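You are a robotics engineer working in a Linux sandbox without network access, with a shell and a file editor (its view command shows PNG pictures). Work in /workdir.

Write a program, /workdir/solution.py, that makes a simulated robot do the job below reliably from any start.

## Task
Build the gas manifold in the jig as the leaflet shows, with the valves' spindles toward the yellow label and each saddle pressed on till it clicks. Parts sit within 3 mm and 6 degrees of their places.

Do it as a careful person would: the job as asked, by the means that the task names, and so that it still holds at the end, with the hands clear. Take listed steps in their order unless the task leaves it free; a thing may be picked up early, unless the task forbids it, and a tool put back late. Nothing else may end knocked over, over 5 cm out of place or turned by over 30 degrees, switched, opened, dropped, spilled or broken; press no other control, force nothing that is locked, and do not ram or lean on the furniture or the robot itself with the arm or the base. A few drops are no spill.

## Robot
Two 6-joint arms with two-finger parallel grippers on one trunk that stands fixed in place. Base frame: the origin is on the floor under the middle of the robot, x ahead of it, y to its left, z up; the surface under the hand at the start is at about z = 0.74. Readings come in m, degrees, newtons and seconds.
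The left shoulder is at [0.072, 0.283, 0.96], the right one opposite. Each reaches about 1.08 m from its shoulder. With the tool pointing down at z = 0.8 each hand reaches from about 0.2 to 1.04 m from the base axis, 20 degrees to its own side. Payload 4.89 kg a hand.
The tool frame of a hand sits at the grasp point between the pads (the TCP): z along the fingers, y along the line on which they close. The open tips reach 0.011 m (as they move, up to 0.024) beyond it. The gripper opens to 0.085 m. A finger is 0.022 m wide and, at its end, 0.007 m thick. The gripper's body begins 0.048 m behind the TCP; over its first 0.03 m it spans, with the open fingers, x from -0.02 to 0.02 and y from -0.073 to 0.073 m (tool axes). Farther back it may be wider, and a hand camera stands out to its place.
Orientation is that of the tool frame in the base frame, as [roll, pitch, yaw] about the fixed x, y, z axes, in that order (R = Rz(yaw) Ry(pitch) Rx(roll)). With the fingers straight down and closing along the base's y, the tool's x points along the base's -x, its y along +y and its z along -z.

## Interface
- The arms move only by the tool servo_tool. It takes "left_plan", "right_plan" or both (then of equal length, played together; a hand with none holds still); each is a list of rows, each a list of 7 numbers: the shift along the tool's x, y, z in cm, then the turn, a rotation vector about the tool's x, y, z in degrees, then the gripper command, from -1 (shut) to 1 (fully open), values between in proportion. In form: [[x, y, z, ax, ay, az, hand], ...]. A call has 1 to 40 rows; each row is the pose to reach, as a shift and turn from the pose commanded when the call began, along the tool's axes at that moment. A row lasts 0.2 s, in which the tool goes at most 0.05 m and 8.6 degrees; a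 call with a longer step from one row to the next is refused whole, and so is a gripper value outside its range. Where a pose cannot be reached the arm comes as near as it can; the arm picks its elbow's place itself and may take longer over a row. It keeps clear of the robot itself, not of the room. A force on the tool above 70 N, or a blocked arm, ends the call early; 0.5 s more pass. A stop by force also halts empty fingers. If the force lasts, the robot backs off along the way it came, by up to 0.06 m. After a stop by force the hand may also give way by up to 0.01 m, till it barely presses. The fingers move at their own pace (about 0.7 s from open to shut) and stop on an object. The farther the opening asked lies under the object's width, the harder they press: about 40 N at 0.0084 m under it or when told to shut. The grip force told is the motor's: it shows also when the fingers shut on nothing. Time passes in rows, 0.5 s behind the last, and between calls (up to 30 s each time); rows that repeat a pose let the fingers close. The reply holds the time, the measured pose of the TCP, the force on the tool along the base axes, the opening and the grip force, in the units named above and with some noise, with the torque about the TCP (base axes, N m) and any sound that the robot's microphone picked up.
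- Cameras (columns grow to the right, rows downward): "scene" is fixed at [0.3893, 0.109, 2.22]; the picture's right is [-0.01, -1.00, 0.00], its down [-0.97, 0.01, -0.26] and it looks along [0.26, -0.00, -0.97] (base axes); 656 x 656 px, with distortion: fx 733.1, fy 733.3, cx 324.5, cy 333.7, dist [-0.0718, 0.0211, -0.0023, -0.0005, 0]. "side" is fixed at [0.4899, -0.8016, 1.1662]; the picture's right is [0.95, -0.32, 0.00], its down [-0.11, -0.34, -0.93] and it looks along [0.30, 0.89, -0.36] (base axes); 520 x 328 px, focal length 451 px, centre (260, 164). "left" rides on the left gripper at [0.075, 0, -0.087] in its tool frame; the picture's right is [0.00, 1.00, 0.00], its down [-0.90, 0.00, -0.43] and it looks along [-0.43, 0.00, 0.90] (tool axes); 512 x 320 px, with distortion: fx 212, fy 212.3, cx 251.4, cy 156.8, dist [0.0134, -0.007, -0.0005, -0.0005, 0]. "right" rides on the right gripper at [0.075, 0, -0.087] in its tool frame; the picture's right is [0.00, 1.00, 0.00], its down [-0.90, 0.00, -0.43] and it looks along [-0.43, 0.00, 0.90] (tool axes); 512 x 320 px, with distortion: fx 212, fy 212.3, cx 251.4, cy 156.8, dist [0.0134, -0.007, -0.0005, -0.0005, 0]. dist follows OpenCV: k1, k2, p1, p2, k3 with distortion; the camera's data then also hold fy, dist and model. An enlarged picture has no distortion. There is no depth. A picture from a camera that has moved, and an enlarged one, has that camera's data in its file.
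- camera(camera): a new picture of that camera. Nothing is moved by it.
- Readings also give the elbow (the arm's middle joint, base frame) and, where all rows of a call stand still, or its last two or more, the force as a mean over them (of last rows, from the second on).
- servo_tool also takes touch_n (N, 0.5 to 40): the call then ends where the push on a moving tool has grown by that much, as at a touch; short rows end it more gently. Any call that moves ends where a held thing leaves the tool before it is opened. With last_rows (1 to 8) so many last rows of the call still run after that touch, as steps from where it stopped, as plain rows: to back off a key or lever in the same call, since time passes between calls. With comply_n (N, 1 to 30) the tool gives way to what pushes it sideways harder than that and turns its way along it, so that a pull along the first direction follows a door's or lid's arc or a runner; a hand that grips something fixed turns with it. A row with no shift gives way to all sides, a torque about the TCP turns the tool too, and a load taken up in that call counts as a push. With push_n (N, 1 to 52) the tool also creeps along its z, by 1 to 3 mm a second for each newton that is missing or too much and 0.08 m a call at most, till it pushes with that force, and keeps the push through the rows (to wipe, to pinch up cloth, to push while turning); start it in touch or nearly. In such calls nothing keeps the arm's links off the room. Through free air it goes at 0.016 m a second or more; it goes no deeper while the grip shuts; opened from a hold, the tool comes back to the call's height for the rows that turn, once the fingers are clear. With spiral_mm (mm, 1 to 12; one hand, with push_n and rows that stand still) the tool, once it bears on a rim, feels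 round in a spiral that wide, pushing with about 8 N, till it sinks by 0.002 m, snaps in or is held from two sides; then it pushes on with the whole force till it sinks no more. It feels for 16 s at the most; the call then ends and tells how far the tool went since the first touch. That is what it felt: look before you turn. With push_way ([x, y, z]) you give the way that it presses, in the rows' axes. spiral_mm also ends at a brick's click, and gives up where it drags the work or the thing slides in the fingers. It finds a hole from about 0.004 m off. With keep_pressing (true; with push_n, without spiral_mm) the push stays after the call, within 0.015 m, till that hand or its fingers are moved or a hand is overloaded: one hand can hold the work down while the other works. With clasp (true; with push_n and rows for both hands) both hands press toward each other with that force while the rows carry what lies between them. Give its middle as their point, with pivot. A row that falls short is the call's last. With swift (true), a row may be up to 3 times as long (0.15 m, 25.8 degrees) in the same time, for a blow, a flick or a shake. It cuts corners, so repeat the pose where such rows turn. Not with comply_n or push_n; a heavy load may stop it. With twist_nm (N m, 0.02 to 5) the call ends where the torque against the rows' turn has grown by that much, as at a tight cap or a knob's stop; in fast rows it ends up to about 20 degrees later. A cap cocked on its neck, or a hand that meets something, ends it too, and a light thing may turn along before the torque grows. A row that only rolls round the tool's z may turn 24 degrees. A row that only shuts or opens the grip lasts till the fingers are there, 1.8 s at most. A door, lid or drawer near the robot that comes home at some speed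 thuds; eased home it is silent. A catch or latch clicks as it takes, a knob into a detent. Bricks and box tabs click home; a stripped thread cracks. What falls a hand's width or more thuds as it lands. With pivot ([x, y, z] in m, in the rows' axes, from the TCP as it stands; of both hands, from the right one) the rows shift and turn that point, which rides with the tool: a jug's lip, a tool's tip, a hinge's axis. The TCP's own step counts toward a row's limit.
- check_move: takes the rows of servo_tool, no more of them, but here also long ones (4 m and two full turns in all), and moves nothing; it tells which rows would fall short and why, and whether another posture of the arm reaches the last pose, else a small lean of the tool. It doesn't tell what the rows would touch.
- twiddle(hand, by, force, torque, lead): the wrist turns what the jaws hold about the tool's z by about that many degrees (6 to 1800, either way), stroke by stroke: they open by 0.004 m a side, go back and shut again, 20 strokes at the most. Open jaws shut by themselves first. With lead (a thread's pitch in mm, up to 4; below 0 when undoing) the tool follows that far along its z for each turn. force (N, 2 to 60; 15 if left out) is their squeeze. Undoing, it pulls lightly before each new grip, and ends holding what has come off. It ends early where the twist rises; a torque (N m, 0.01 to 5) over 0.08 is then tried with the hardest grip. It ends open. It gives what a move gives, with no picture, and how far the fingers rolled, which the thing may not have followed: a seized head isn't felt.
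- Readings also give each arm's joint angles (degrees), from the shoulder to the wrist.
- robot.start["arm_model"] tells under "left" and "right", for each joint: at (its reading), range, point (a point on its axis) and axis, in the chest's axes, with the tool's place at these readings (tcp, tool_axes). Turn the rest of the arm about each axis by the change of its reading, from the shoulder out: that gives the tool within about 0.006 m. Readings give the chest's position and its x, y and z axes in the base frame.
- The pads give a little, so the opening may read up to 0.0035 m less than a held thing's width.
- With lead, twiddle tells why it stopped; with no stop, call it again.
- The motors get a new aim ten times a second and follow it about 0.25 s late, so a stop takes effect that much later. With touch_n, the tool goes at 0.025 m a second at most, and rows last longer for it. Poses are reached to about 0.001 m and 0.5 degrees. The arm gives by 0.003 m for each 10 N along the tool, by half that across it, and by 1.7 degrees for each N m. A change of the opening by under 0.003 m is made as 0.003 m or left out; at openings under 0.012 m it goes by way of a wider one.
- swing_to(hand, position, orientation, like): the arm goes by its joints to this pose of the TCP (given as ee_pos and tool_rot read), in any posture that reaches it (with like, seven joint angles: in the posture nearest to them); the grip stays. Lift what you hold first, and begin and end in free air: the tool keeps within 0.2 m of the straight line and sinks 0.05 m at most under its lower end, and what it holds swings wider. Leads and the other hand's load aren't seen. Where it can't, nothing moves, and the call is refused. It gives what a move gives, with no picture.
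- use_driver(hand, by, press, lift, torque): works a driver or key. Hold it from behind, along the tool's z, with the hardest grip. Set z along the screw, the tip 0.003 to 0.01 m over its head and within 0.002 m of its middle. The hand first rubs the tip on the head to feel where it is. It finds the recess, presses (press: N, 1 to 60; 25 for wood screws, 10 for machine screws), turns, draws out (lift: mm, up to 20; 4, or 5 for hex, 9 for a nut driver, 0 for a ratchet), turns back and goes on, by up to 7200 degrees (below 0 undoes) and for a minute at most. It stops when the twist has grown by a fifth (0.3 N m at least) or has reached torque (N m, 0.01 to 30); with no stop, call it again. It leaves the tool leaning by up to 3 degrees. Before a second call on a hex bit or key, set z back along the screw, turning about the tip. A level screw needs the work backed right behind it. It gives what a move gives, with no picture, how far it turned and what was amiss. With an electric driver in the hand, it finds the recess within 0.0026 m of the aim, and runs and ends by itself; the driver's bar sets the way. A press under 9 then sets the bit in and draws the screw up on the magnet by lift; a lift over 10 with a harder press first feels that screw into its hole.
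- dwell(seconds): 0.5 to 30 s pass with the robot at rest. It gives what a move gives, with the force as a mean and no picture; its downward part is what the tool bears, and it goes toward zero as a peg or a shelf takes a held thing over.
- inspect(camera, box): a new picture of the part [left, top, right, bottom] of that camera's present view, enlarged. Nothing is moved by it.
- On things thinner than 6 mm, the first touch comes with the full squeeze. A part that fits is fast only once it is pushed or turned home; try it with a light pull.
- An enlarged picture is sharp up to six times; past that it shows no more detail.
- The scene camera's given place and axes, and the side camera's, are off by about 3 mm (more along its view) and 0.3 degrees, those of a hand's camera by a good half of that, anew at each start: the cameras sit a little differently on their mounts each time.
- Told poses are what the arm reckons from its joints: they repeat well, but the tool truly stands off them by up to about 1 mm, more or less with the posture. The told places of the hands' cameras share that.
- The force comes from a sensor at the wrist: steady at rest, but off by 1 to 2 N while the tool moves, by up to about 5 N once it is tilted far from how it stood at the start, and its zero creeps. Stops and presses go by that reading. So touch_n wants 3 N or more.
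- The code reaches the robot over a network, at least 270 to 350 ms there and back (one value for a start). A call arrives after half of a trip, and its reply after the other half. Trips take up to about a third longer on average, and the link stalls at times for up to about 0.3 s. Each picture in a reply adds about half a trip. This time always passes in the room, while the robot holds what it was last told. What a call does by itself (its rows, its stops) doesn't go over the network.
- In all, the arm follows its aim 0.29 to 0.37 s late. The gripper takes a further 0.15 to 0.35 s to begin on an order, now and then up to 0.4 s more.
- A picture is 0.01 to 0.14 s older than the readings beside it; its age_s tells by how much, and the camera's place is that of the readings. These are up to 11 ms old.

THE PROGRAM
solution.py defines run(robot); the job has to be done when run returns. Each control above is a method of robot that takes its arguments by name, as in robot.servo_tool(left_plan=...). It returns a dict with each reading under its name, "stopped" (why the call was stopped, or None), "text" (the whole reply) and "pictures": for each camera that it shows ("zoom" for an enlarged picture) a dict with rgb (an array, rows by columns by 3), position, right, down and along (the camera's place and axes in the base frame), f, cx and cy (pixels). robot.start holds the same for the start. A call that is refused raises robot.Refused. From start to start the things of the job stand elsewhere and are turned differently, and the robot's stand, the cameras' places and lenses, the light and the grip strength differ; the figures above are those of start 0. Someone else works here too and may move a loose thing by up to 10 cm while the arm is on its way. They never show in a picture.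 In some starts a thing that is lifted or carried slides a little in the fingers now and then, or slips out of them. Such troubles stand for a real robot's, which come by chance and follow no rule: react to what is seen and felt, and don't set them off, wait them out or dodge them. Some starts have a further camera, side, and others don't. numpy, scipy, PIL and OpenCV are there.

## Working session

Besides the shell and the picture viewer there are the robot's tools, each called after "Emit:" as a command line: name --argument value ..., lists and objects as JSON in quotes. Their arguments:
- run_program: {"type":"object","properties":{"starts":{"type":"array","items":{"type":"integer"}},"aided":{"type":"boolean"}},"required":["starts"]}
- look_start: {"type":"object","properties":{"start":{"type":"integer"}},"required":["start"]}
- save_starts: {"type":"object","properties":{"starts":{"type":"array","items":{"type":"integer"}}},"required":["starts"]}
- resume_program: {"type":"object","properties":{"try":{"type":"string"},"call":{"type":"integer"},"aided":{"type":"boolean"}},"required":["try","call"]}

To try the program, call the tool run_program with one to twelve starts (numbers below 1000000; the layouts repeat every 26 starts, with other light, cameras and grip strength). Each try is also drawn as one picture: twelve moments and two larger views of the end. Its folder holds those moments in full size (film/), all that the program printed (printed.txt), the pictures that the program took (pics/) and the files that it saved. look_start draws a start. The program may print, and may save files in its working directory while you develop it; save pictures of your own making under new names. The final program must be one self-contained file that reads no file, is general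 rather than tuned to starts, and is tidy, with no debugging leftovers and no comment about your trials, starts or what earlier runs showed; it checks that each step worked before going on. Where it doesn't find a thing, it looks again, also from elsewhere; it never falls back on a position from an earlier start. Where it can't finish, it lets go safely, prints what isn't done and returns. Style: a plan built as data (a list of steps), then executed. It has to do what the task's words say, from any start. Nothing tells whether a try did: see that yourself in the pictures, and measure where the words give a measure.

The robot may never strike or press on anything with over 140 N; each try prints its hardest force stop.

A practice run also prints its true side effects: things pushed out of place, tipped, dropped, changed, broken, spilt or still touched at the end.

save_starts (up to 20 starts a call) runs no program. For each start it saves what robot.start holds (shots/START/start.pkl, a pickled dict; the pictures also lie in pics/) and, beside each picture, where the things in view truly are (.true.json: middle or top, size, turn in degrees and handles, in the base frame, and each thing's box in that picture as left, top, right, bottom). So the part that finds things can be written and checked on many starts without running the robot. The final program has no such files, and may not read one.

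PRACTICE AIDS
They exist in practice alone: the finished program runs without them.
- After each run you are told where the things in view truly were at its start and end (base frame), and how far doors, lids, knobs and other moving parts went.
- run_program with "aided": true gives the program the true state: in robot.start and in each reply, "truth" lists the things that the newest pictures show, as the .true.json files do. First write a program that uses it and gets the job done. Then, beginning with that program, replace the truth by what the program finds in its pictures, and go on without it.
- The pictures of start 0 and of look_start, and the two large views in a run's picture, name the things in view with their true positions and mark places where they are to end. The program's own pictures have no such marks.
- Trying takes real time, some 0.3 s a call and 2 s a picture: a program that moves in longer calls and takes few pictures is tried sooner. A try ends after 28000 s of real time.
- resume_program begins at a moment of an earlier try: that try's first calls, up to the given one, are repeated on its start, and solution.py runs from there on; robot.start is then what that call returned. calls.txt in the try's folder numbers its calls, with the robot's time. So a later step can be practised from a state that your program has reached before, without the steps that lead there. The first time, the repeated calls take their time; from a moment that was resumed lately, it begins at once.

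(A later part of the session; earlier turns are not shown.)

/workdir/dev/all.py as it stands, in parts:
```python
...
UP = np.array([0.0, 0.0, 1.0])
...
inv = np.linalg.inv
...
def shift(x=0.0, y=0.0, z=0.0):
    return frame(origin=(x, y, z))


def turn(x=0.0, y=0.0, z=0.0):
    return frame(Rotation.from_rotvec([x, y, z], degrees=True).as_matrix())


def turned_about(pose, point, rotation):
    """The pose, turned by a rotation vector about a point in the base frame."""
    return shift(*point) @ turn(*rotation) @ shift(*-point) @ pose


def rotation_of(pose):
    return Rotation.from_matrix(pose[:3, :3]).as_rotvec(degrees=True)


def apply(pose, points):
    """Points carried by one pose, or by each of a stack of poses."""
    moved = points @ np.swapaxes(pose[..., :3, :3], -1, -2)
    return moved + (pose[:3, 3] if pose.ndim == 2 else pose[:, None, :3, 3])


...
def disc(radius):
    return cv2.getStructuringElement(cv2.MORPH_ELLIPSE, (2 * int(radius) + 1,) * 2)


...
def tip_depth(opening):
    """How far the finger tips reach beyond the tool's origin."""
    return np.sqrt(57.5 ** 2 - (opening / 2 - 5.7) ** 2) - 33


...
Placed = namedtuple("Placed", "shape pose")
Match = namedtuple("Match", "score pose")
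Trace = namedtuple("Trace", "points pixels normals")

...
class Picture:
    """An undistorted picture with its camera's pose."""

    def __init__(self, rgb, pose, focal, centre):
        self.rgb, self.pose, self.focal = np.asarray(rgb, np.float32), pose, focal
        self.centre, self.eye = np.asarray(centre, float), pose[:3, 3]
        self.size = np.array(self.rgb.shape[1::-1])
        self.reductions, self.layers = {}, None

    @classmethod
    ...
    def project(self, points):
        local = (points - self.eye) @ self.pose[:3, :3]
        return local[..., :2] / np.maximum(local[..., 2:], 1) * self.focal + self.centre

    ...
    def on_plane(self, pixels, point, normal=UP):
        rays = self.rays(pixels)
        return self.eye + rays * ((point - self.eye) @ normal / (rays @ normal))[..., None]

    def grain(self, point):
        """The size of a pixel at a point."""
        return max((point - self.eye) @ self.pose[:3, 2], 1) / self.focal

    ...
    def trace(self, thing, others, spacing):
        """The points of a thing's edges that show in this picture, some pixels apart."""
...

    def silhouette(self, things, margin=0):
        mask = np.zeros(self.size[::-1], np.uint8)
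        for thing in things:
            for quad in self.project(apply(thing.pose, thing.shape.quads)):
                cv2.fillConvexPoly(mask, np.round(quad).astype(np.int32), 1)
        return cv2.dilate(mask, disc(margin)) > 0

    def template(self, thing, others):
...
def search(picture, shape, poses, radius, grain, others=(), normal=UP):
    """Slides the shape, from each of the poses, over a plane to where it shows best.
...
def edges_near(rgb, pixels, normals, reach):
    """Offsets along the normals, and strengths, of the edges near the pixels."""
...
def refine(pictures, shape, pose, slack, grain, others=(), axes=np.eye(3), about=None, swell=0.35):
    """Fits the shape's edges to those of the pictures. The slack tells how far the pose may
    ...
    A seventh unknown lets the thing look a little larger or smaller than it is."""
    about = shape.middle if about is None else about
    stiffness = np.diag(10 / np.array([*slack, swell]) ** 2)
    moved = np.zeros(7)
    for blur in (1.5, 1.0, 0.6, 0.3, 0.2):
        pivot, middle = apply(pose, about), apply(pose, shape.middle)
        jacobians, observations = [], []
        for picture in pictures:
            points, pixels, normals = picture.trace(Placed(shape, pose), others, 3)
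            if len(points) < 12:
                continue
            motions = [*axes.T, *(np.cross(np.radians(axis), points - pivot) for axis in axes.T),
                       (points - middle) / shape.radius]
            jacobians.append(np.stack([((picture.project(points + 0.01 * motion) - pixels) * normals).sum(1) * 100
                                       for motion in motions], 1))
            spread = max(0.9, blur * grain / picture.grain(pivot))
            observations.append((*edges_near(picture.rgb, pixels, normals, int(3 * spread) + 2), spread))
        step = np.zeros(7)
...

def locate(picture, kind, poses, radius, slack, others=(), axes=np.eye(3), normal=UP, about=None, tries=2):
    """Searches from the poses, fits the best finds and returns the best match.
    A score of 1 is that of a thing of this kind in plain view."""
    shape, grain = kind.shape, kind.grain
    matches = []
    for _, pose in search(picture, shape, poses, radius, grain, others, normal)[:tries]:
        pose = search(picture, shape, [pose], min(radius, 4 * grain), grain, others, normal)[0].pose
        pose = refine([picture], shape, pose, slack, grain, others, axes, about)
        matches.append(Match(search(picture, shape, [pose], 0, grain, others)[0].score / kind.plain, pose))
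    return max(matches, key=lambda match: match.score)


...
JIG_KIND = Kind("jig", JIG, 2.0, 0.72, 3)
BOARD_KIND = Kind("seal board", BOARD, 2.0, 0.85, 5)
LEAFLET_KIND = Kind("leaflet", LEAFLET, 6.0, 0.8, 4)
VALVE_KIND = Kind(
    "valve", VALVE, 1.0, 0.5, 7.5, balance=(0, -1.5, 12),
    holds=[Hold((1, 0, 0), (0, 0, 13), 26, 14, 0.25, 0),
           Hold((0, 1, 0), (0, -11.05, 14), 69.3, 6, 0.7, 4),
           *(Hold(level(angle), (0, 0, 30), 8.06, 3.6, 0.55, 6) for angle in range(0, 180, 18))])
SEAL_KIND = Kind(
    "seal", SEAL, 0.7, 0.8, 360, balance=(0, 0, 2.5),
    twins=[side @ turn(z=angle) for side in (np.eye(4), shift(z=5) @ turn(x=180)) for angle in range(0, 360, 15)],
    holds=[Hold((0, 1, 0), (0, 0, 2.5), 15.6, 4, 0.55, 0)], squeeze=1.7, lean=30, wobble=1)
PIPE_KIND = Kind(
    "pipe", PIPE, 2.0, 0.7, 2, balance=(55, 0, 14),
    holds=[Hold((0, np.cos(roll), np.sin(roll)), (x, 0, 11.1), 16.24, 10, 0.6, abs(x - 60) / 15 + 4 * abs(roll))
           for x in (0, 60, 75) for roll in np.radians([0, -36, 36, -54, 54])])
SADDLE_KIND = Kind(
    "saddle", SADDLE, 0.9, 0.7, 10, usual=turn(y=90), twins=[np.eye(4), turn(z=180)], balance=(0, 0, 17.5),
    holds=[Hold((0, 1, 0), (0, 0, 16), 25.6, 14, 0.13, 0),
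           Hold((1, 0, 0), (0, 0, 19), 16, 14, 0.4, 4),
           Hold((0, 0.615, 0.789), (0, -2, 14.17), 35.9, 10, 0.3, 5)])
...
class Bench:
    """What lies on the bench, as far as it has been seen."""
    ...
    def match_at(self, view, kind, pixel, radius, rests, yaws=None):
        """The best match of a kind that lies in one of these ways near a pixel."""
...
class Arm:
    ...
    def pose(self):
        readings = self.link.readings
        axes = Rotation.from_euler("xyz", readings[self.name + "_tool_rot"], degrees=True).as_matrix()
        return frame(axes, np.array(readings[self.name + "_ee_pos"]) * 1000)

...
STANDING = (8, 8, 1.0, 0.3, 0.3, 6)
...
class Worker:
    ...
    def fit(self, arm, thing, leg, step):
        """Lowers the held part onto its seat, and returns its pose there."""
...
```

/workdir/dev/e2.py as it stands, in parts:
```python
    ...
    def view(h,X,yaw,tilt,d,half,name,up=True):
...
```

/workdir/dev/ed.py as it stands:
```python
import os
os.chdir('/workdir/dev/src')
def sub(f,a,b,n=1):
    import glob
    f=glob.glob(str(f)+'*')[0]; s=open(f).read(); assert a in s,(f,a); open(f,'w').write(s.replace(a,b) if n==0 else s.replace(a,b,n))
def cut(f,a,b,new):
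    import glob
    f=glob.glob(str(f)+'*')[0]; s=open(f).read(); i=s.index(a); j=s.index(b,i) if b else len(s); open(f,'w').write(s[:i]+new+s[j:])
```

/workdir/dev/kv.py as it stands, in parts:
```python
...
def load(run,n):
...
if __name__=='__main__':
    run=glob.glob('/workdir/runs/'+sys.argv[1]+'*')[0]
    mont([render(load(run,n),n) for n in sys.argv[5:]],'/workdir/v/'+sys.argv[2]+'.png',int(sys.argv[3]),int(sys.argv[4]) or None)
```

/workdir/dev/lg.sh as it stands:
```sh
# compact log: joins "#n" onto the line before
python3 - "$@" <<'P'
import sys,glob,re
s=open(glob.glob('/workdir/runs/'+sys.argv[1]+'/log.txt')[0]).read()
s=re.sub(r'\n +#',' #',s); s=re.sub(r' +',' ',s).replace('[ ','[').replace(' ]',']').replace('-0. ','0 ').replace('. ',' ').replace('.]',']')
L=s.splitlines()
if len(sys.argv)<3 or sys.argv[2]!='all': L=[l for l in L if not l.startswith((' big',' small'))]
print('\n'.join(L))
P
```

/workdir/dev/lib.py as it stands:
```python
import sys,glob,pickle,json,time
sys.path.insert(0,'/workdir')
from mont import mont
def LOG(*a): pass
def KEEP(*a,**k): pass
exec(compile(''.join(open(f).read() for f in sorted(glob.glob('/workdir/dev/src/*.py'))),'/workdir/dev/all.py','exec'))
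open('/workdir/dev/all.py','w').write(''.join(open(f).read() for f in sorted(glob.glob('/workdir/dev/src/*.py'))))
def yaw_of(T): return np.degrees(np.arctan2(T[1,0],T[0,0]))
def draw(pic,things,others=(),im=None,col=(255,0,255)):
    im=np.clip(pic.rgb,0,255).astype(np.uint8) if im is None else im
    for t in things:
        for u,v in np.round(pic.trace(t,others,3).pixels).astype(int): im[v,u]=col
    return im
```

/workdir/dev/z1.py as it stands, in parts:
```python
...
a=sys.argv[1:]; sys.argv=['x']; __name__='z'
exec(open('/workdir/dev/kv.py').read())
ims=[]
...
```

View /workdir/v/a.png

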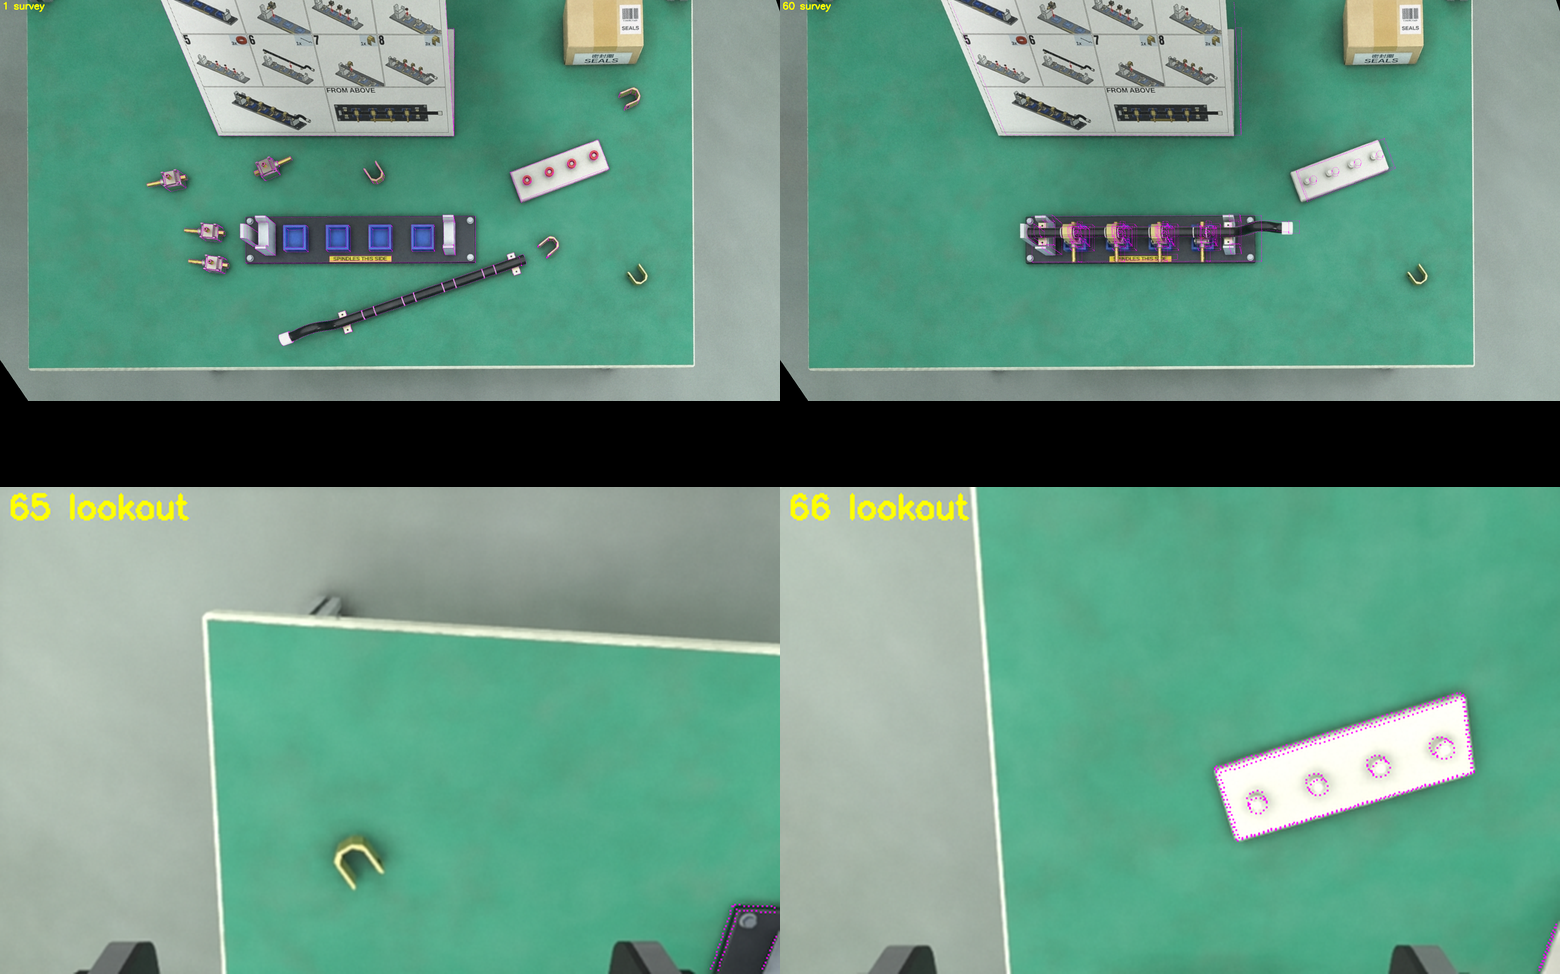

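```bash
cd /workdir && nproc
cat > dev/z2.py <<'E'
import sys
a=sys.argv[1:]; sys.argv=['x']; __name__='z'
exec(open('/workdir/dev/kv.py').read())
def evid(pic,shape,pose,others,tol):
    points,pixels,normals=pic.trace(Placed(shape,pose),others,3)
    g=pic.grain(apply(pose,shape.middle)); spread=max(0.9,tol/g)
    off,st=edges_near(pic.rgb,pixels,normals,int(3*spread)+2)
    v=(st*np.exp(-0.5*(off/spread)**2)).max(1)
    return np.log((v+0.05)/0.15).sum()*3*g, (v>0.1).mean()
for s in a:
    r,n=s.split(':'); d=load('/workdir/runs/'+r,n); pic=d['pic']; tool=d['tool']; pose=d['prior']; K=SADDLE_KIND
    w=d['others'][0][0][1]; pinch=apply(tool,(tip_depth(w)-6)*UP); slack=(2.5,0.4,2.5,0.7,5,0.7)
    print(s,pic.size,round(pic.grain(pinch),3))
    for k in (-8,-4,0,4,8,12):
        p=turned_about(pose,pinch,k*tool[:3,1])
        sc,f=locate(pic,K,[p],8,slack,d['O'],tool[:3,:3],pic.pose[:3,2],apply(inv(pose),pinch))
        print('  ',k,'rot %.1f sc %.2f'%(rotation_of(inv(tool)@f@inv(pose)@tool)[1],sc),*['| %.0f %.2f'%evid(pic,K.shape,f,d['O'],t) for t in (0.1,0.2,0.3)])
E
python3 dev/z2.py 015_start6:52 015_start5:43 015_start5:72 015_start3:70 015_start3:64
```

```text
2
015_start6:52 [512 320] 0.124
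   -8 rot 0.5 sc 0.74 | 256 0.85 | 317 0.97 | 346 0.99
   -4 rot 0.8 sc 0.73 | 240 0.84 | 305 0.96 | 340 0.99
   0 rot 7.1 sc 0.74 | 94 0.61 | 193 0.78 | 258 0.89
   4 rot 8.8 sc 0.76 | 113 0.65 | 230 0.85 | 293 0.93
   8 rot 8.8 sc 0.76 | 112 0.65 | 229 0.85 | 291 0.93
   12 rot 0.1 sc 0.74 | 272 0.88 | 323 0.97 | 350 0.99
015_start5:43 [512 320] 0.123
   -8 rot 0.2 sc 0.89 | 313 0.91 | 374 0.99 | 396 1.00
   -4 rot 0.9 sc 0.89 | 293 0.90 | 359 0.98 | 387 1.00
   0 rot 8.6 sc 0.69 | 220 0.81 | 314 0.94 | 359 0.98
   4 rot 1.2 sc 0.88 | 292 0.91 | 357 0.97 | 384 0.99
   8 rot 0.8 sc 0.88 | 294 0.90 | 360 0.98 | 387 1.00
   12 rot 0.4 sc 0.88 | 309 0.88 | 372 1.00 | 394 1.00
015_start5:72 [512 320] 0.124
   -8 rot 0.5 sc 0.63 | 291 0.83 | 373 0.96 | 410 1.00
   -4 rot 0.5 sc 0.63 | 290 0.83 | 372 0.96 | 410 1.00
   0 rot 0.5 sc 0.63 | 287 0.83 | 371 0.96 | 409 1.00
   4 rot 8.4 sc 0.63 | 211 0.77 | 333 0.92 | 387 0.97
   8 rot 8.4 sc 0.62 | 214 0.77 | 332 0.92 | 384 0.98
   12 rot 0.6 sc 0.62 | 280 0.81 | 368 0.96 | 408 1.00
015_start3:70 [512 320] 0.123
   -8 rot 2.4 sc 0.86 | 197 0.79 | 277 0.92 | 321 0.99
   -4 rot 5.2 sc 0.84 | 284 0.90 | 336 0.98 | 357 1.00
   0 rot 5.3 sc 0.84 | 286 0.89 | 338 0.98 | 359 1.00
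   4 rot 5.5 sc 0.83 | 290 0.92 | 341 0.98 | 360 1.00
   8 rot 5.5 sc 0.87 | 287 0.92 | 338 0.98 | 358 1.00
   12 rot 5.2 sc 0.85 | 280 0.89 | 335 0.98 | 358 1.00
015_start3:64 [512 320] 0.123
   -8 rot 3.7 sc 0.91 | 311 0.96 | 351 0.98 | 366 0.99
   -4 rot 3.6 sc 0.90 | 306 0.95 | 348 0.98 | 365 0.99
   0 rot 8.2 sc 0.82 | 279 0.93 | 347 0.99 | 372 1.00
   4 rot 8.2 sc 0.82 | 280 0.93 | 347 0.99 | 373 1.00
   8 rot 8.2 sc 0.83 | 276 0.93 | 345 0.99 | 371 1.00
   12 rot 8.2 sc 0.83 | 276 0.93 | 345 0.99 | 371 1.00
```

```bash
cd /workdir && python3 - <<'E'
exec(open('/workdir/dev/ed.py').read())
cut(30,'def locate(',None,'''def evidence(pictures, thing, others):
    """How strongly the pictures speak for a pose against its rivals: the length of outline
    that their edges bear out to within a pixel, less the length that they don't."""
    total = 0
    for picture in pictures:
        points, pixels, normals = picture.trace(thing, others, 3)
        if len(points):
            offsets, strengths = edges_near(picture.rgb, pixels, normals, 4)
            votes = (strengths * np.exp(-0.5 * (offsets / 0.9) ** 2)).max(1)
            total += np.log((votes + 0.05) / 0.15).sum() * picture.grain(points[0])
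    return total


def plainness(picture, kind, pose, others):
    """How well a thing shows; 1 is the score of its kind in plain view."""
    return search(picture, kind.shape, [pose], 0, kind.grain, others)[0].score / kind.plain


def locate(picture, kind, poses, radius, slack, others=(), axes=np.eye(3), normal=UP, about=None, tries=2):
    """Searches from the poses, fits the best finds and returns the best match."""
    shape, grain = kind.shape, kind.grain
    fits = []
    for _, pose in search(picture, shape, poses, radius, grain, others, normal)[:tries]:
        pose = search(picture, shape, [pose], min(radius, 4 * grain), grain, others, normal)[0].pose
        fits += [refine([picture], shape, pose, slack, blur, others, axes, about) for blur in (grain, grain / 2)]
    pose = max(fits, key=lambda fit: evidence([picture], Placed(shape, fit), others))
    return Match(plainness(picture, kind, pose, others), pose)


''')
E
cat > dev/z3.py <<'E'
import sys
a=sys.argv[1:]; sys.argv=['x']; __name__='z'
exec(open('/workdir/dev/kv.py').read())
KS={'VALVE':VALVE_KIND,'SADDLE':SADDLE_KIND,'SEAL':SEAL_KIND}
print({k:[(round(t),r[2,:3].round(2).tolist()) for t,r in K.rests] for k,K in KS.items()})
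for s in a:
    r,n=s.split(':'); d=load('/workdir/runs/'+r,n); pic=d['pic']; K=KS[d['thing'][0]]; T=d['T']
    mid=apply(T.pose,K.shape.middle); floor=apply(T.pose,K.shape.corners)[:,2].min(); floor=740 if floor<748 else 756
    out=[]; t=time.time()
    for i,(_,rest) in enumerate(K.rests):
        place=pic.on_plane(pic.project(mid),(floor+apply(rest,K.shape.middle)[2])*UP)
        poses=[shift(*place[:2],floor)@turn(z=y)@rest for y in np.arange(0,360,K.yaw_step)]
        sc,p=locate(pic,K,poses,14,STANDING,d['O'],tries=2)
        out.append('%.2f/%.0f'%(sc,evidence([pic],Placed(K.shape,p),d['O'])))
    print(s,K.name,'was %.2f/%.0f'%(plainness(pic,K,T.pose,d['O']),evidence([pic],T,d['O'])),out,'%.1fs'%(time.time()-t))
E
python3 dev/z3.py 015_start3:{2,7,17,19,23,24,26,30,32,35,63,66,72,74,82,36,40} 015_start6:46
```

```text
{'VALVE': [(45, [0.0, 0.0, 1.0]), (28, [1.0, 0.0, 0.0]), (28, [-1.0, 0.0, 0.0])], 'SADDLE': [(58, [1.0, 0.0, 0.0]), (32, [0.0, 1.0, -0.03]), (25, [0.0, 0.0, 1.0]), (24, [0.0, 0.0, -1.0]), (13, [0.0, 0.61, -0.79])], 'SEAL': [(72, [0.0, 0.0, 1.0])]}
015_start3:2 valve was 1.23/285 ['1.22/286', '0.80/-13', '0.79/-0'] 1.1s
015_start3:7 valve was 1.12/239 ['1.12/239', '0.80/-30', '0.80/-28'] 1.1s
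015_start3:17 valve was 1.16/293 ['1.16/293', '0.96/75', '0.60/-28'] 1.1s
015_start3:19 valve was 1.36/338 ['1.36/338', '0.99/36', '1.27/92'] 1.5s
015_start3:23 valve was 1.22/282 ['1.26/281', '0.69/17', '0.82/34'] 1.8s
015_start3:24 valve was 0.65/-86 ['0.65/-82', '0.96/-13', '1.22/151'] 1.0s
015_start3:26 valve was 0.65/-67 ['0.66/-65', '0.81/-21', '1.34/164'] 1.1s
015_start3:30 valve was 0.90/3 ['0.90/5', '0.95/21', '1.40/199'] 0.9s
015_start3:32 valve was 0.66/35 ['0.66/37', '0.80/-19', '1.08/169'] 1.0s
015_start3:35 valve was 0.82/62 ['0.82/66', '0.86/7', '1.24/200'] 2.5s
015_start3:63 saddle was 1.14/143 ['1.12/143', '0.30/-33', '0.36/-44', '0.24/-54', '0.29/-20'] 3.1s
015_start3:66 saddle was 0.72/151 ['0.73/151', '0.38/-2', '0.25/-39', '0.39/3', '0.29/-16'] 4.3s
015_start3:72 saddle was 1.17/162 ['1.17/162', '0.32/-38', '0.49/-55', '0.46/-33', '0.59/-22'] 1.6s
015_start3:74 saddle was 1.27/144 ['0.49/-57', '0.40/-33', '1.25/145', '0.45/-38', '0.22/-15'] 1.7s
015_start3:82 saddle was 0.96/154 ['0.37/-42', '0.47/-34', '0.96/154', '0.47/-60', '0.25/-28'] 2.0s
015_start3:36 seal was 1.25/51 ['1.25/18'] 0.1s
015_start3:40 seal was 1.24/52 ['1.24/26'] 0.1s
015_start6:46 saddle was 1.00/132 ['0.26/-63', '0.36/-35', '1.00/132', '0.34/-70', '0.23/-36'] 5.7s
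```

```bash
cd /workdir && cat > dev/z4.py <<'E'
import sys
a=sys.argv[1:]; sys.argv=['x']; __name__='z'
exec(open('/workdir/dev/kv.py').read())
KS={'VALVE':VALVE_KIND,'SADDLE':SADDLE_KIND,'SEAL':SEAL_KIND,'PIPE':PIPE_KIND,'JIG':JIG_KIND}
def ratio(pic,thing,others):
    points,pixels,normals=pic.trace(thing,others,3)
    if not len(points): return -9,0
    off,st=edges_near(pic.rgb,pixels,normals,4)
    v=(st*np.exp(-0.5*(off/0.9)**2)).max(1)
    return np.log((v+0.05)/0.15).mean(), (v>0.1).mean()
import collections
R=collections.defaultdict(list)
for run in sorted(glob.glob('/workdir/runs/01[45]*')):
    for f in sorted(glob.glob(run+'/k*.pkl')):
        n=int(f[-7:-4]); d=pickle.load(open(f,'rb'))
        if d['name'] not in('look','hand'): continue
        d=load(run,n); K=KS[d['thing'][0]]
        r,fr=ratio(d['pic'],d['T'],d['O'])
        R[d['name'],K.name,d['name']=='look' and d['T'].pose[2,3]>765-12*(K is VALVE_KIND)].append((round(fr,2),round(r,2),run[-9:-7]+run[-1]+':'+str(n)))
for k,v in sorted(R.items()):
    v.sort(); print(k,len(v),'med',v[len(v)//2][:2],' '.join('%.2f/%.2f@%s'%x for x in v[:11]))
E
python3 dev/z4.py
```

```text
('hand', 'pipe', False) 9 med (np.float64(0.97), np.float64(1.37)) 0.77/0.81@140:35 0.84/0.99@153:53 0.94/1.30@141:37 0.97/1.36@155:39 0.97/1.37@157:35 0.97/1.43@154:44 0.98/1.45@152:40 0.99/1.41@153:60 0.99/1.53@156:38
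('hand', 'saddle', False) 83 med (np.float64(0.88), np.float64(1.02)) 0.03/-1.04@156:54 0.09/-0.77@156:56 0.19/-0.59@155:47 0.24/-0.52@155:45 0.26/-0.56@155:74 0.33/-0.42@155:76 0.48/0.06@156:72 0.51/0.08@156:74 0.65/0.44@156:52 0.72/0.76@157:39 0.76/0.72@156:62
('hand', 'seal', False) 32 med (np.float64(0.91), np.float64(1.21)) 0.57/0.27@140:23 0.62/0.35@157:31 0.62/0.36@153:49 0.67/0.47@140:27 0.71/0.73@140:19 0.86/0.93@154:29 0.87/1.11@153:45 0.88/1.08@141:25 0.89/0.97@140:31 0.89/1.00@156:20 0.89/1.00@157:23
('hand', 'valve', False) 34 med (np.float64(0.9), np.float64(1.17)) 0.53/0.17@153:33 0.84/1.16@140:15 0.85/1.01@141:15 0.87/0.96@141:17 0.87/1.12@154:6 0.88/1.03@157:7 0.88/1.06@157:3 0.88/1.09@156:8 0.88/1.10@141:7 0.89/1.08@156:12 0.89/1.08@156:4
('look', 'jig', np.False_) 107 med (np.float64(0.86), np.float64(1.08)) 0.72/0.81@156:55 0.73/0.74@155:48 0.73/0.81@156:57 0.76/0.85@156:71 0.76/0.88@156:73 0.77/0.88@156:75 0.78/0.87@153:92 0.78/0.96@140:50 0.79/0.91@156:48 0.79/0.93@157:8 0.79/0.96@157:43
('look', 'pipe', np.False_) 9 med (np.float64(0.99), np.float64(1.4)) 0.95/1.28@154:42 0.98/1.37@140:34 0.99/1.38@141:36 0.99/1.40@153:52 0.99/1.40@154:43 0.99/1.42@155:38 0.99/1.44@157:34 0.99/1.48@156:37 1.00/1.39@152:39
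('look', 'pipe', np.True_) 20 med (np.float64(0.99), np.float64(1.38)) 0.93/1.09@141:40 0.97/1.19@141:43 0.98/1.23@141:44 0.98/1.26@141:47 0.98/1.39@153:56 0.98/1.41@153:59 0.98/1.47@156:40 0.99/1.21@141:42 0.99/1.24@141:46 0.99/1.31@141:41 0.99/1.38@141:39
('look', 'saddle', np.False_) 59 med (np.float64(0.95), np.float64(1.49)) 0.00/-1.10@156:43 0.00/-1.10@156:44 0.87/1.09@154:57 0.88/1.15@154:55 0.90/1.13@154:52 0.90/1.23@155:50 0.90/1.33@153:90 0.91/1.21@157:38 0.91/1.28@156:77 0.91/1.36@153:74 0.92/1.29@153:63
('look', 'seal', np.False_) 39 med (np.float64(0.91), np.float64(1.32)) 0.80/1.14@154:27 0.81/1.18@154:22 0.84/1.16@140:22 0.85/1.23@153:36 0.86/1.13@152:35 0.87/1.28@140:30 0.88/1.30@153:40 0.89/1.30@154:32 0.89/1.32@140:18 0.90/1.28@155:20 0.90/1.29@140:26
('look', 'seal', np.True_) 32 med (np.float64(0.99), np.float64(1.53)) 0.87/0.97@152:38 0.89/1.04@140:25 0.91/0.97@140:29 0.92/1.34@140:21 0.97/1.46@140:33 0.98/1.41@155:37 0.98/1.44@152:24 0.98/1.46@153:43 0.98/1.49@156:32 0.99/1.42@157:33 0.99/1.43@157:21
('look', 'valve', np.False_) 50 med (np.float64(0.83), np.float64(0.93)) 0.01/-1.08@153:4 0.01/-1.08@153:5 0.11/-0.85@152:14 0.15/-0.74@152:15 0.36/-0.31@153:24 0.36/-0.31@153:28 0.37/-0.26@153:26 0.45/0.01@153:30 0.54/0.13@153:32 0.78/0.85@141:2 0.79/0.82@152:10
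('look', 'valve', np.True_) 64 med (np.float64(0.86), np.float64(1.05)) 0.50/0.21@153:50 0.54/0.23@153:35 0.74/0.59@152:33 0.80/0.92@141:9 0.80/0.95@157:20 0.81/0.98@154:12 0.82/0.91@157:13 0.82/0.95@154:21 0.82/1.00@157:24 0.82/1.07@153:46 0.83/0.93@157:9
```

```bash
cd /workdir && sh dev/lg.sh 015_start2 | awk '/LEG.*saddle 1/{p=1} p' | sed -n 6,10p | cut -c1-200; head -c 600 runs/015_start2/calls.txt; grep -n "" runs/015_start2/calls.txt | awk -F'[ :]+' '{print}' | grep -n "touch_n.: 20\|touch_n=20" | head -2 | cut -c1-300; cat runs/015_start2/printed.txt | tail -22 | cut -c1-220
```

```text
 lowered True [0.3 0 2.6] [0.1, -0.1, -0.3]
 !! ['heard: snap'] None
 press 20 805.5
TROUBLE saddle 1 clicked on: the left arm fell short by 9 mm and 1 degrees
 seated? 0.27
1 3.7 s servo_tool
2 7.1 s servo_tool
3 8.9 s servo_tool
4 9.3 s inspect
5 11.3 s servo_tool
6 11.7 s inspect
7 12.3 s inspect
8 12.9 s inspect
9 13.4 s inspect
10 14.0 s inspect
11 14.5 s inspect
12 15.1 s inspect
13 49.8 s servo_tool
14 50.2 s inspect
15 51.9 s servo_tool
16 54.9 s servo_tool
17 56.7 s servo_tool
18 58.8 s servo_tool
19 60.1 s servo_tool
20 65.2 s servo_tool
21 67.2 s servo_tool
22 67.6 s inspect
23 68.2 s inspect
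24 69.9 s servo_tool
25 73.3 s servo_tool
26 75.1 s servo_tool
27 76.5 s servo_tool
28 76.8 s inspect
29 81.5 s servo_tool
30 81.9 s inspect
31 83.6 s servo_tool
3valve 4 in its nest: the valve isn't where it was
seal 3 on its spigot: stopped in row 2 (right hand): the held thing left the tool; the commanded pose is now the measured one
saddle 1 clicked on: the left arm fell short by 9 mm and 1 degrees
saddle 2 clicked on: the right arm fell short by 9 mm and 1 degrees
saddle 3 clicked on: the right arm fell short by 10 mm and 1 degrees
saddle 4 clicked on: the left arm fell short by 11 mm and 0 degrees
```

```bash
cd /workdir && python3 dev/kv.py 015_start5 a 3 512 44 51 52 55 59 60; sh dev/lg.sh 015_start5 | tail -32 | cut -c1-120
```

```text
 look saddle 1.25 [0.6 -0.6 0.2] [0 0 -0.4] #71
 shut 25.7 25.8 [-0.4 0 0.5]
 hand 0.63 [0.9 -0.1 0.9] [0 8.3 0.3] 25.7 #72
 look jig 0.67 [0.1 -0.8 0] [0 0 -0.2] #73
 lowered True [0.3 -0.6 4.8] [-1.6, -2.0, 0.8]
 press 20 815.1
 press 28 805.4
 press 38 800.6
 hand 1.01 [3 -0.1 -6.5] [-0.5 7.3 0.4] 26.0 #74
 look jig 0.77 [-0.2 -0.1 -0] [0 0 -0] #75
 lowered False [-0.1 -0.1 -0.4] [-3.2, -3.7, 1.4]
 press 20 801.6
 press 28 801.4
 press 38 801.3
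 hand 0.84 [3.1 -0.2 -6.9] [-0.5 7.2 0.2] 26.0 #76
 look jig 0.72 [0.3 0 0.1] [0 0 -0.1] #77
 lowered False [0.2 -0.7 -0.8] [-2.0, -2.5, 1.2]
 press 20 801.3
 press 28 801.2
 press 38 801.2
 aside True 26.0 [830 -48 850]
 lowered False [0.2 -0.3 -2.1] [-0.6, -3.6, -0.2]
TROUBLE saddle 4 clicked on: the saddle wouldn't go into its place
 seated? 0.21
LEG t 1002.9 saddle 4 clicked on L [726 -239] w 25.6 c 5.3 tilt [-45 45] 
 look saddle 1.3 [-1.1 -0.7 0.1] [0 0.1 -0.7] #79
 shut 25.2 25.8 [0.5 -0.3 -0.2]
 hand 0.73 [-0.3 0.1 0] [0.8 -0.1 -0.1] 25.2 #80
 look jig 0.71 [-0.1 -0.2 -0.1] [0 0 -0] #81
 lowered True [-0.4 0.7 2.2] [-2.3, -1.7, -0.4]
 !! ['heard: snap'] stopped in row 16 (left hand): the force on the tool changed by as much as was asked; the commanded 
 press 20 809.4
```

View /workdir/v/a.png

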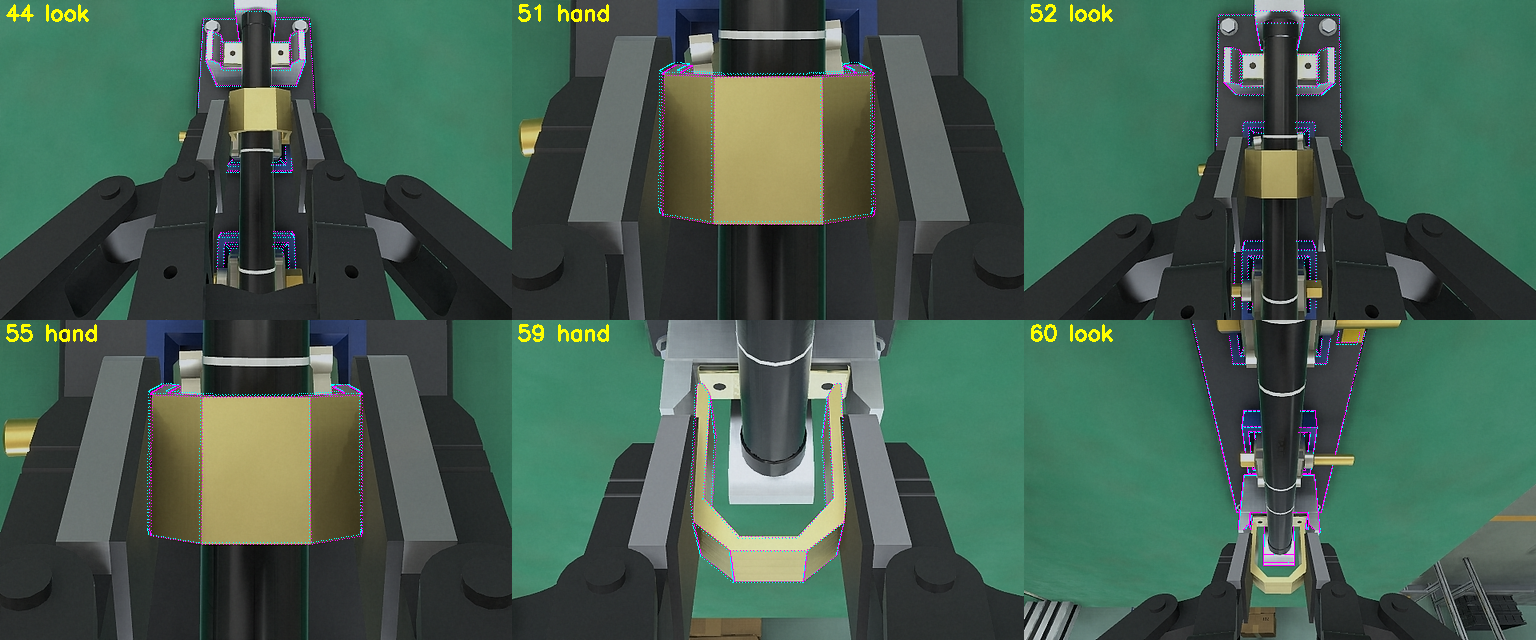

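```bash
cd /workdir && cp -r dev/src dev/src_015 && python3 - <<'E'
exec(open('/workdir/dev/ed.py').read())
sub(30,'''Trace = namedtuple''','''Fit = namedtuple("Fit", "evidence share pose")
Trace = namedtuple''')
sub(30,'''    """An undistorted picture with its camera's pose."""''','''    """An undistorted picture with its camera's pose, and the parts of the hand that are in it."""''')
sub(30,'''        self.reductions, self.layers = {}, None
''','''        self.reductions, self.layers, self.hand = {}, None, []
''')
sub(30,'''    def silhouette(self, things, margin=0):
        mask = np.zeros(self.size[::-1], np.uint8)
        for thing in things:
            for quad in self.project(apply(thing.pose, thing.shape.quads)):
                cv2.fillConvexPoly(mask, np.round(quad).astype(np.int32), 1)
        return cv2.dilate(mask, disc(margin)) > 0
''','''    def silhouette(self, things, margin=0, colour=None):
        """Where the things, or their parts of one colour, are in the picture."""
        mask = np.zeros(self.size[::-1], np.uint8)
        for shape, pose in ((thing.shape, thing.pose) for thing in things):
            quads = shape.quads if colour is None else shape.quads[shape.colours == colour]
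            for quad in self.project(apply(pose, quads)):
                cv2.fillConvexPoly(mask, np.round(quad).astype(np.int32), 1)
        return cv2.dilate(mask, disc(margin)) > 0
''')
sub(30,'picture.trace(Placed(shape, pose), others, 3)\n            if len(points) < 12','picture.trace(Placed(shape, pose), [*others, *picture.hand], 3)\n            if len(points) < 12')
cut(30,'def evidence(',None,'''def judge(pictures, shape, pose, others=()):
    """How far the pictures bear out a pose. The share is that of its outline which has an edge
    within about a pixel; the evidence weighs the length that has against the length that hasn't."""
    evidence, votes = 0, [np.zeros(6)]
    for picture in pictures:
        points, pixels, normals = picture.trace(Placed(shape, pose), [*others, *picture.hand], 3)
        if len(points):
            offsets, strengths = edges_near(picture.rgb, pixels, normals, 4)
            votes.append((strengths * np.exp(-0.5 * (offsets / 0.9) ** 2)).max(1))
            evidence += np.log((votes[-1] + 0.05) / 0.15).sum() * 3 * picture.grain(points[0])
    return Fit(evidence, (np.concatenate(votes) > 0.1).mean(), pose)


def best(fits):
    return max(fits, key=lambda fit: fit.evidence)


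def locate(picture, kind, poses, radius, slack, others=(), axes=np.eye(3), normal=UP, about=None, tries=2):
    """Searches from the poses, fits the best finds and returns the best fit."""
    shape, grain, hiding = kind.shape, kind.grain, [*others, *picture.hand]
    fitted = []
    for _, pose in search(picture, shape, poses, radius, grain, hiding, normal)[:tries]:
        pose = search(picture, shape, [pose], min(radius, 4 * grain), grain, hiding, normal)[0].pose
        fitted += [refine([picture], shape, pose, slack, blur, others, axes, about) for blur in (grain, grain / 2)]
    return best(judge([picture], shape, pose, others) for pose in fitted)


''')
E
cat > dev/z5.py <<'E'
import sys
a=sys.argv[1:]; sys.argv=['x']; __name__='z'
exec(open('/workdir/dev/kv.py').read())
for s in a:
    r,n=s.split(':'); d=load('/workdir/runs/'+r,n); pic=d['pic']
    KS={id(K.shape):K for K in (VALVE_KIND,SADDLE_KIND,SEAL_KIND,PIPE_KIND,JIG_KIND,BOARD_KIND,LEAFLET_KIND)}
    out=[]
    for t in d['O']:
        K=KS[id(t.shape)]; f=judge([pic],t.shape,t.pose); sc=search(pic,t.shape,[t.pose],0,K.grain)[0].score/K.plain
        out.append('%s %.2f/%.2f'%(K.name[:2],sc,f.share))
    b=Bench(); fal=[]
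    for xy in ((1150,-274),(1150,-384),(1172,-330),(1100,200),(830,100),(830,30)):
        px=pic.project(np.array([*xy,750.]))
        for K in (VALVE_KIND,SADDLE_KIND):
            f=b.match_at(pic,K,px,18,[K.usual]); fal.append('%.2f/%.2f'%(search(pic,K.shape,[f.pose],0,K.grain)[0].score/K.plain,f.share))
    print(s,' '.join(out),'\n   false',' '.join(fal))
E
python3 dev/z5.py 015_start{2,3,4,5,6,7}:1
```

```text
015_start2:1 le 1.04/0.97 ji 1.00/0.88 se 1.06/0.86 pi 0.98/0.98 se 1.17/0.86 se 1.13/0.86 se 1.14/0.86 se 1.13/0.86 va 1.21/0.90 va 1.03/0.84 va 1.03/0.85 va 0.99/0.84 sa 0.93/0.89 sa 0.85/0.88 sa 1.02/0.89 sa 1.13/0.83 
   false 0.24/0.46 0.29/0.58 0.39/0.40 0.28/0.52 0.25/0.51 0.14/0.65 0.32/0.59 0.19/0.57 0.32/0.42 0.20/0.49 0.29/0.50 0.24/0.41
015_start3:1 le 1.25/0.57 ji 0.96/0.83 se 0.92/0.70 pi 1.05/0.96 se 1.11/0.84 se 1.12/0.85 se 1.09/0.88 se 1.09/0.86 va 0.99/0.85 va 1.05/0.87 va 1.06/0.85 va 1.09/0.87 sa 0.84/0.86 sa 0.68/0.84 sa 1.01/0.82 sa 0.92/0.96 
   false 0.27/0.39 0.34/0.43 0.16/0.19 0.09/0.19 0.24/0.26 0.22/0.28 0.40/0.49 0.27/0.58 0.30/0.49 0.26/0.57 0.49/0.50 0.34/0.55
015_start4:1 le 1.23/0.98 ji 0.98/0.91 se 1.08/0.73 pi 0.99/0.97 se 1.13/0.83 se 1.13/0.88 se 1.16/0.83 se 1.10/0.84 va 0.95/0.81 va 0.78/0.79 va 0.85/0.77 va 0.94/0.81 sa 0.80/0.91 sa 1.06/0.91 sa 0.81/0.84 
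   false 0.27/0.48 0.32/0.56 0.40/0.40 0.36/0.46 0.26/0.50 0.21/0.68 0.31/0.55 0.26/0.64 0.27/0.45 0.20/0.51 0.26/0.53 0.21/0.41
015_start5:1 le 0.99/0.98 ji 0.92/0.89 se 1.03/0.69 pi 1.00/0.97 se 1.06/0.86 se 1.04/0.88 se 1.02/0.86 se 1.03/0.86 va 0.83/0.85 va 1.04/0.86 va 1.00/0.89 va 1.08/0.87 sa 0.90/0.94 sa 0.78/0.84 sa 0.85/0.90 sa 0.90/0.87 
   false 0.30/0.52 0.27/0.48 0.26/0.63 0.22/0.71 0.24/0.41 0.40/0.56 0.29/0.30 0.18/0.38 0.26/0.50 0.26/0.55 0.19/0.52 0.24/0.62
015_start6:1 le 1.14/0.83 ji 0.95/0.89 se 0.98/0.71 pi 1.03/0.95 se 1.11/0.88 se 1.16/0.78 se 1.18/0.81 se 1.14/0.83 va 0.88/0.85 va 1.17/0.87 va 1.03/0.85 va 0.78/0.75 sa 1.11/0.91 sa 1.06/0.88 sa 1.12/0.91 sa 1.18/0.90 
   false 0.14/0.16 0.05/0.11 0.15/0.56 0.29/0.51 0.39/0.40 0.36/0.26 0.42/0.57 0.27/0.66 0.29/0.40 0.27/0.52 0.34/0.49 0.27/0.56
015_start7:1 le 1.11/0.94 ji 0.94/0.91 se 0.98/0.69 pi 0.98/0.98 se 1.10/0.88 se 1.15/0.86 se 1.15/0.88 se 1.15/0.90 va 1.00/0.84 va 0.97/0.79 va 0.98/0.86 va 1.12/0.82 sa 0.74/0.88 sa 1.11/0.92 sa 0.89/0.83 sa 0.97/0.87 
   false 0.36/0.53 0.28/0.61 0.25/0.53 0.28/0.63 0.28/0.43 0.19/0.33 0.52/0.44 0.24/0.50 0.26/0.51 0.24/0.61 0.39/0.59 0.19/0.66
```

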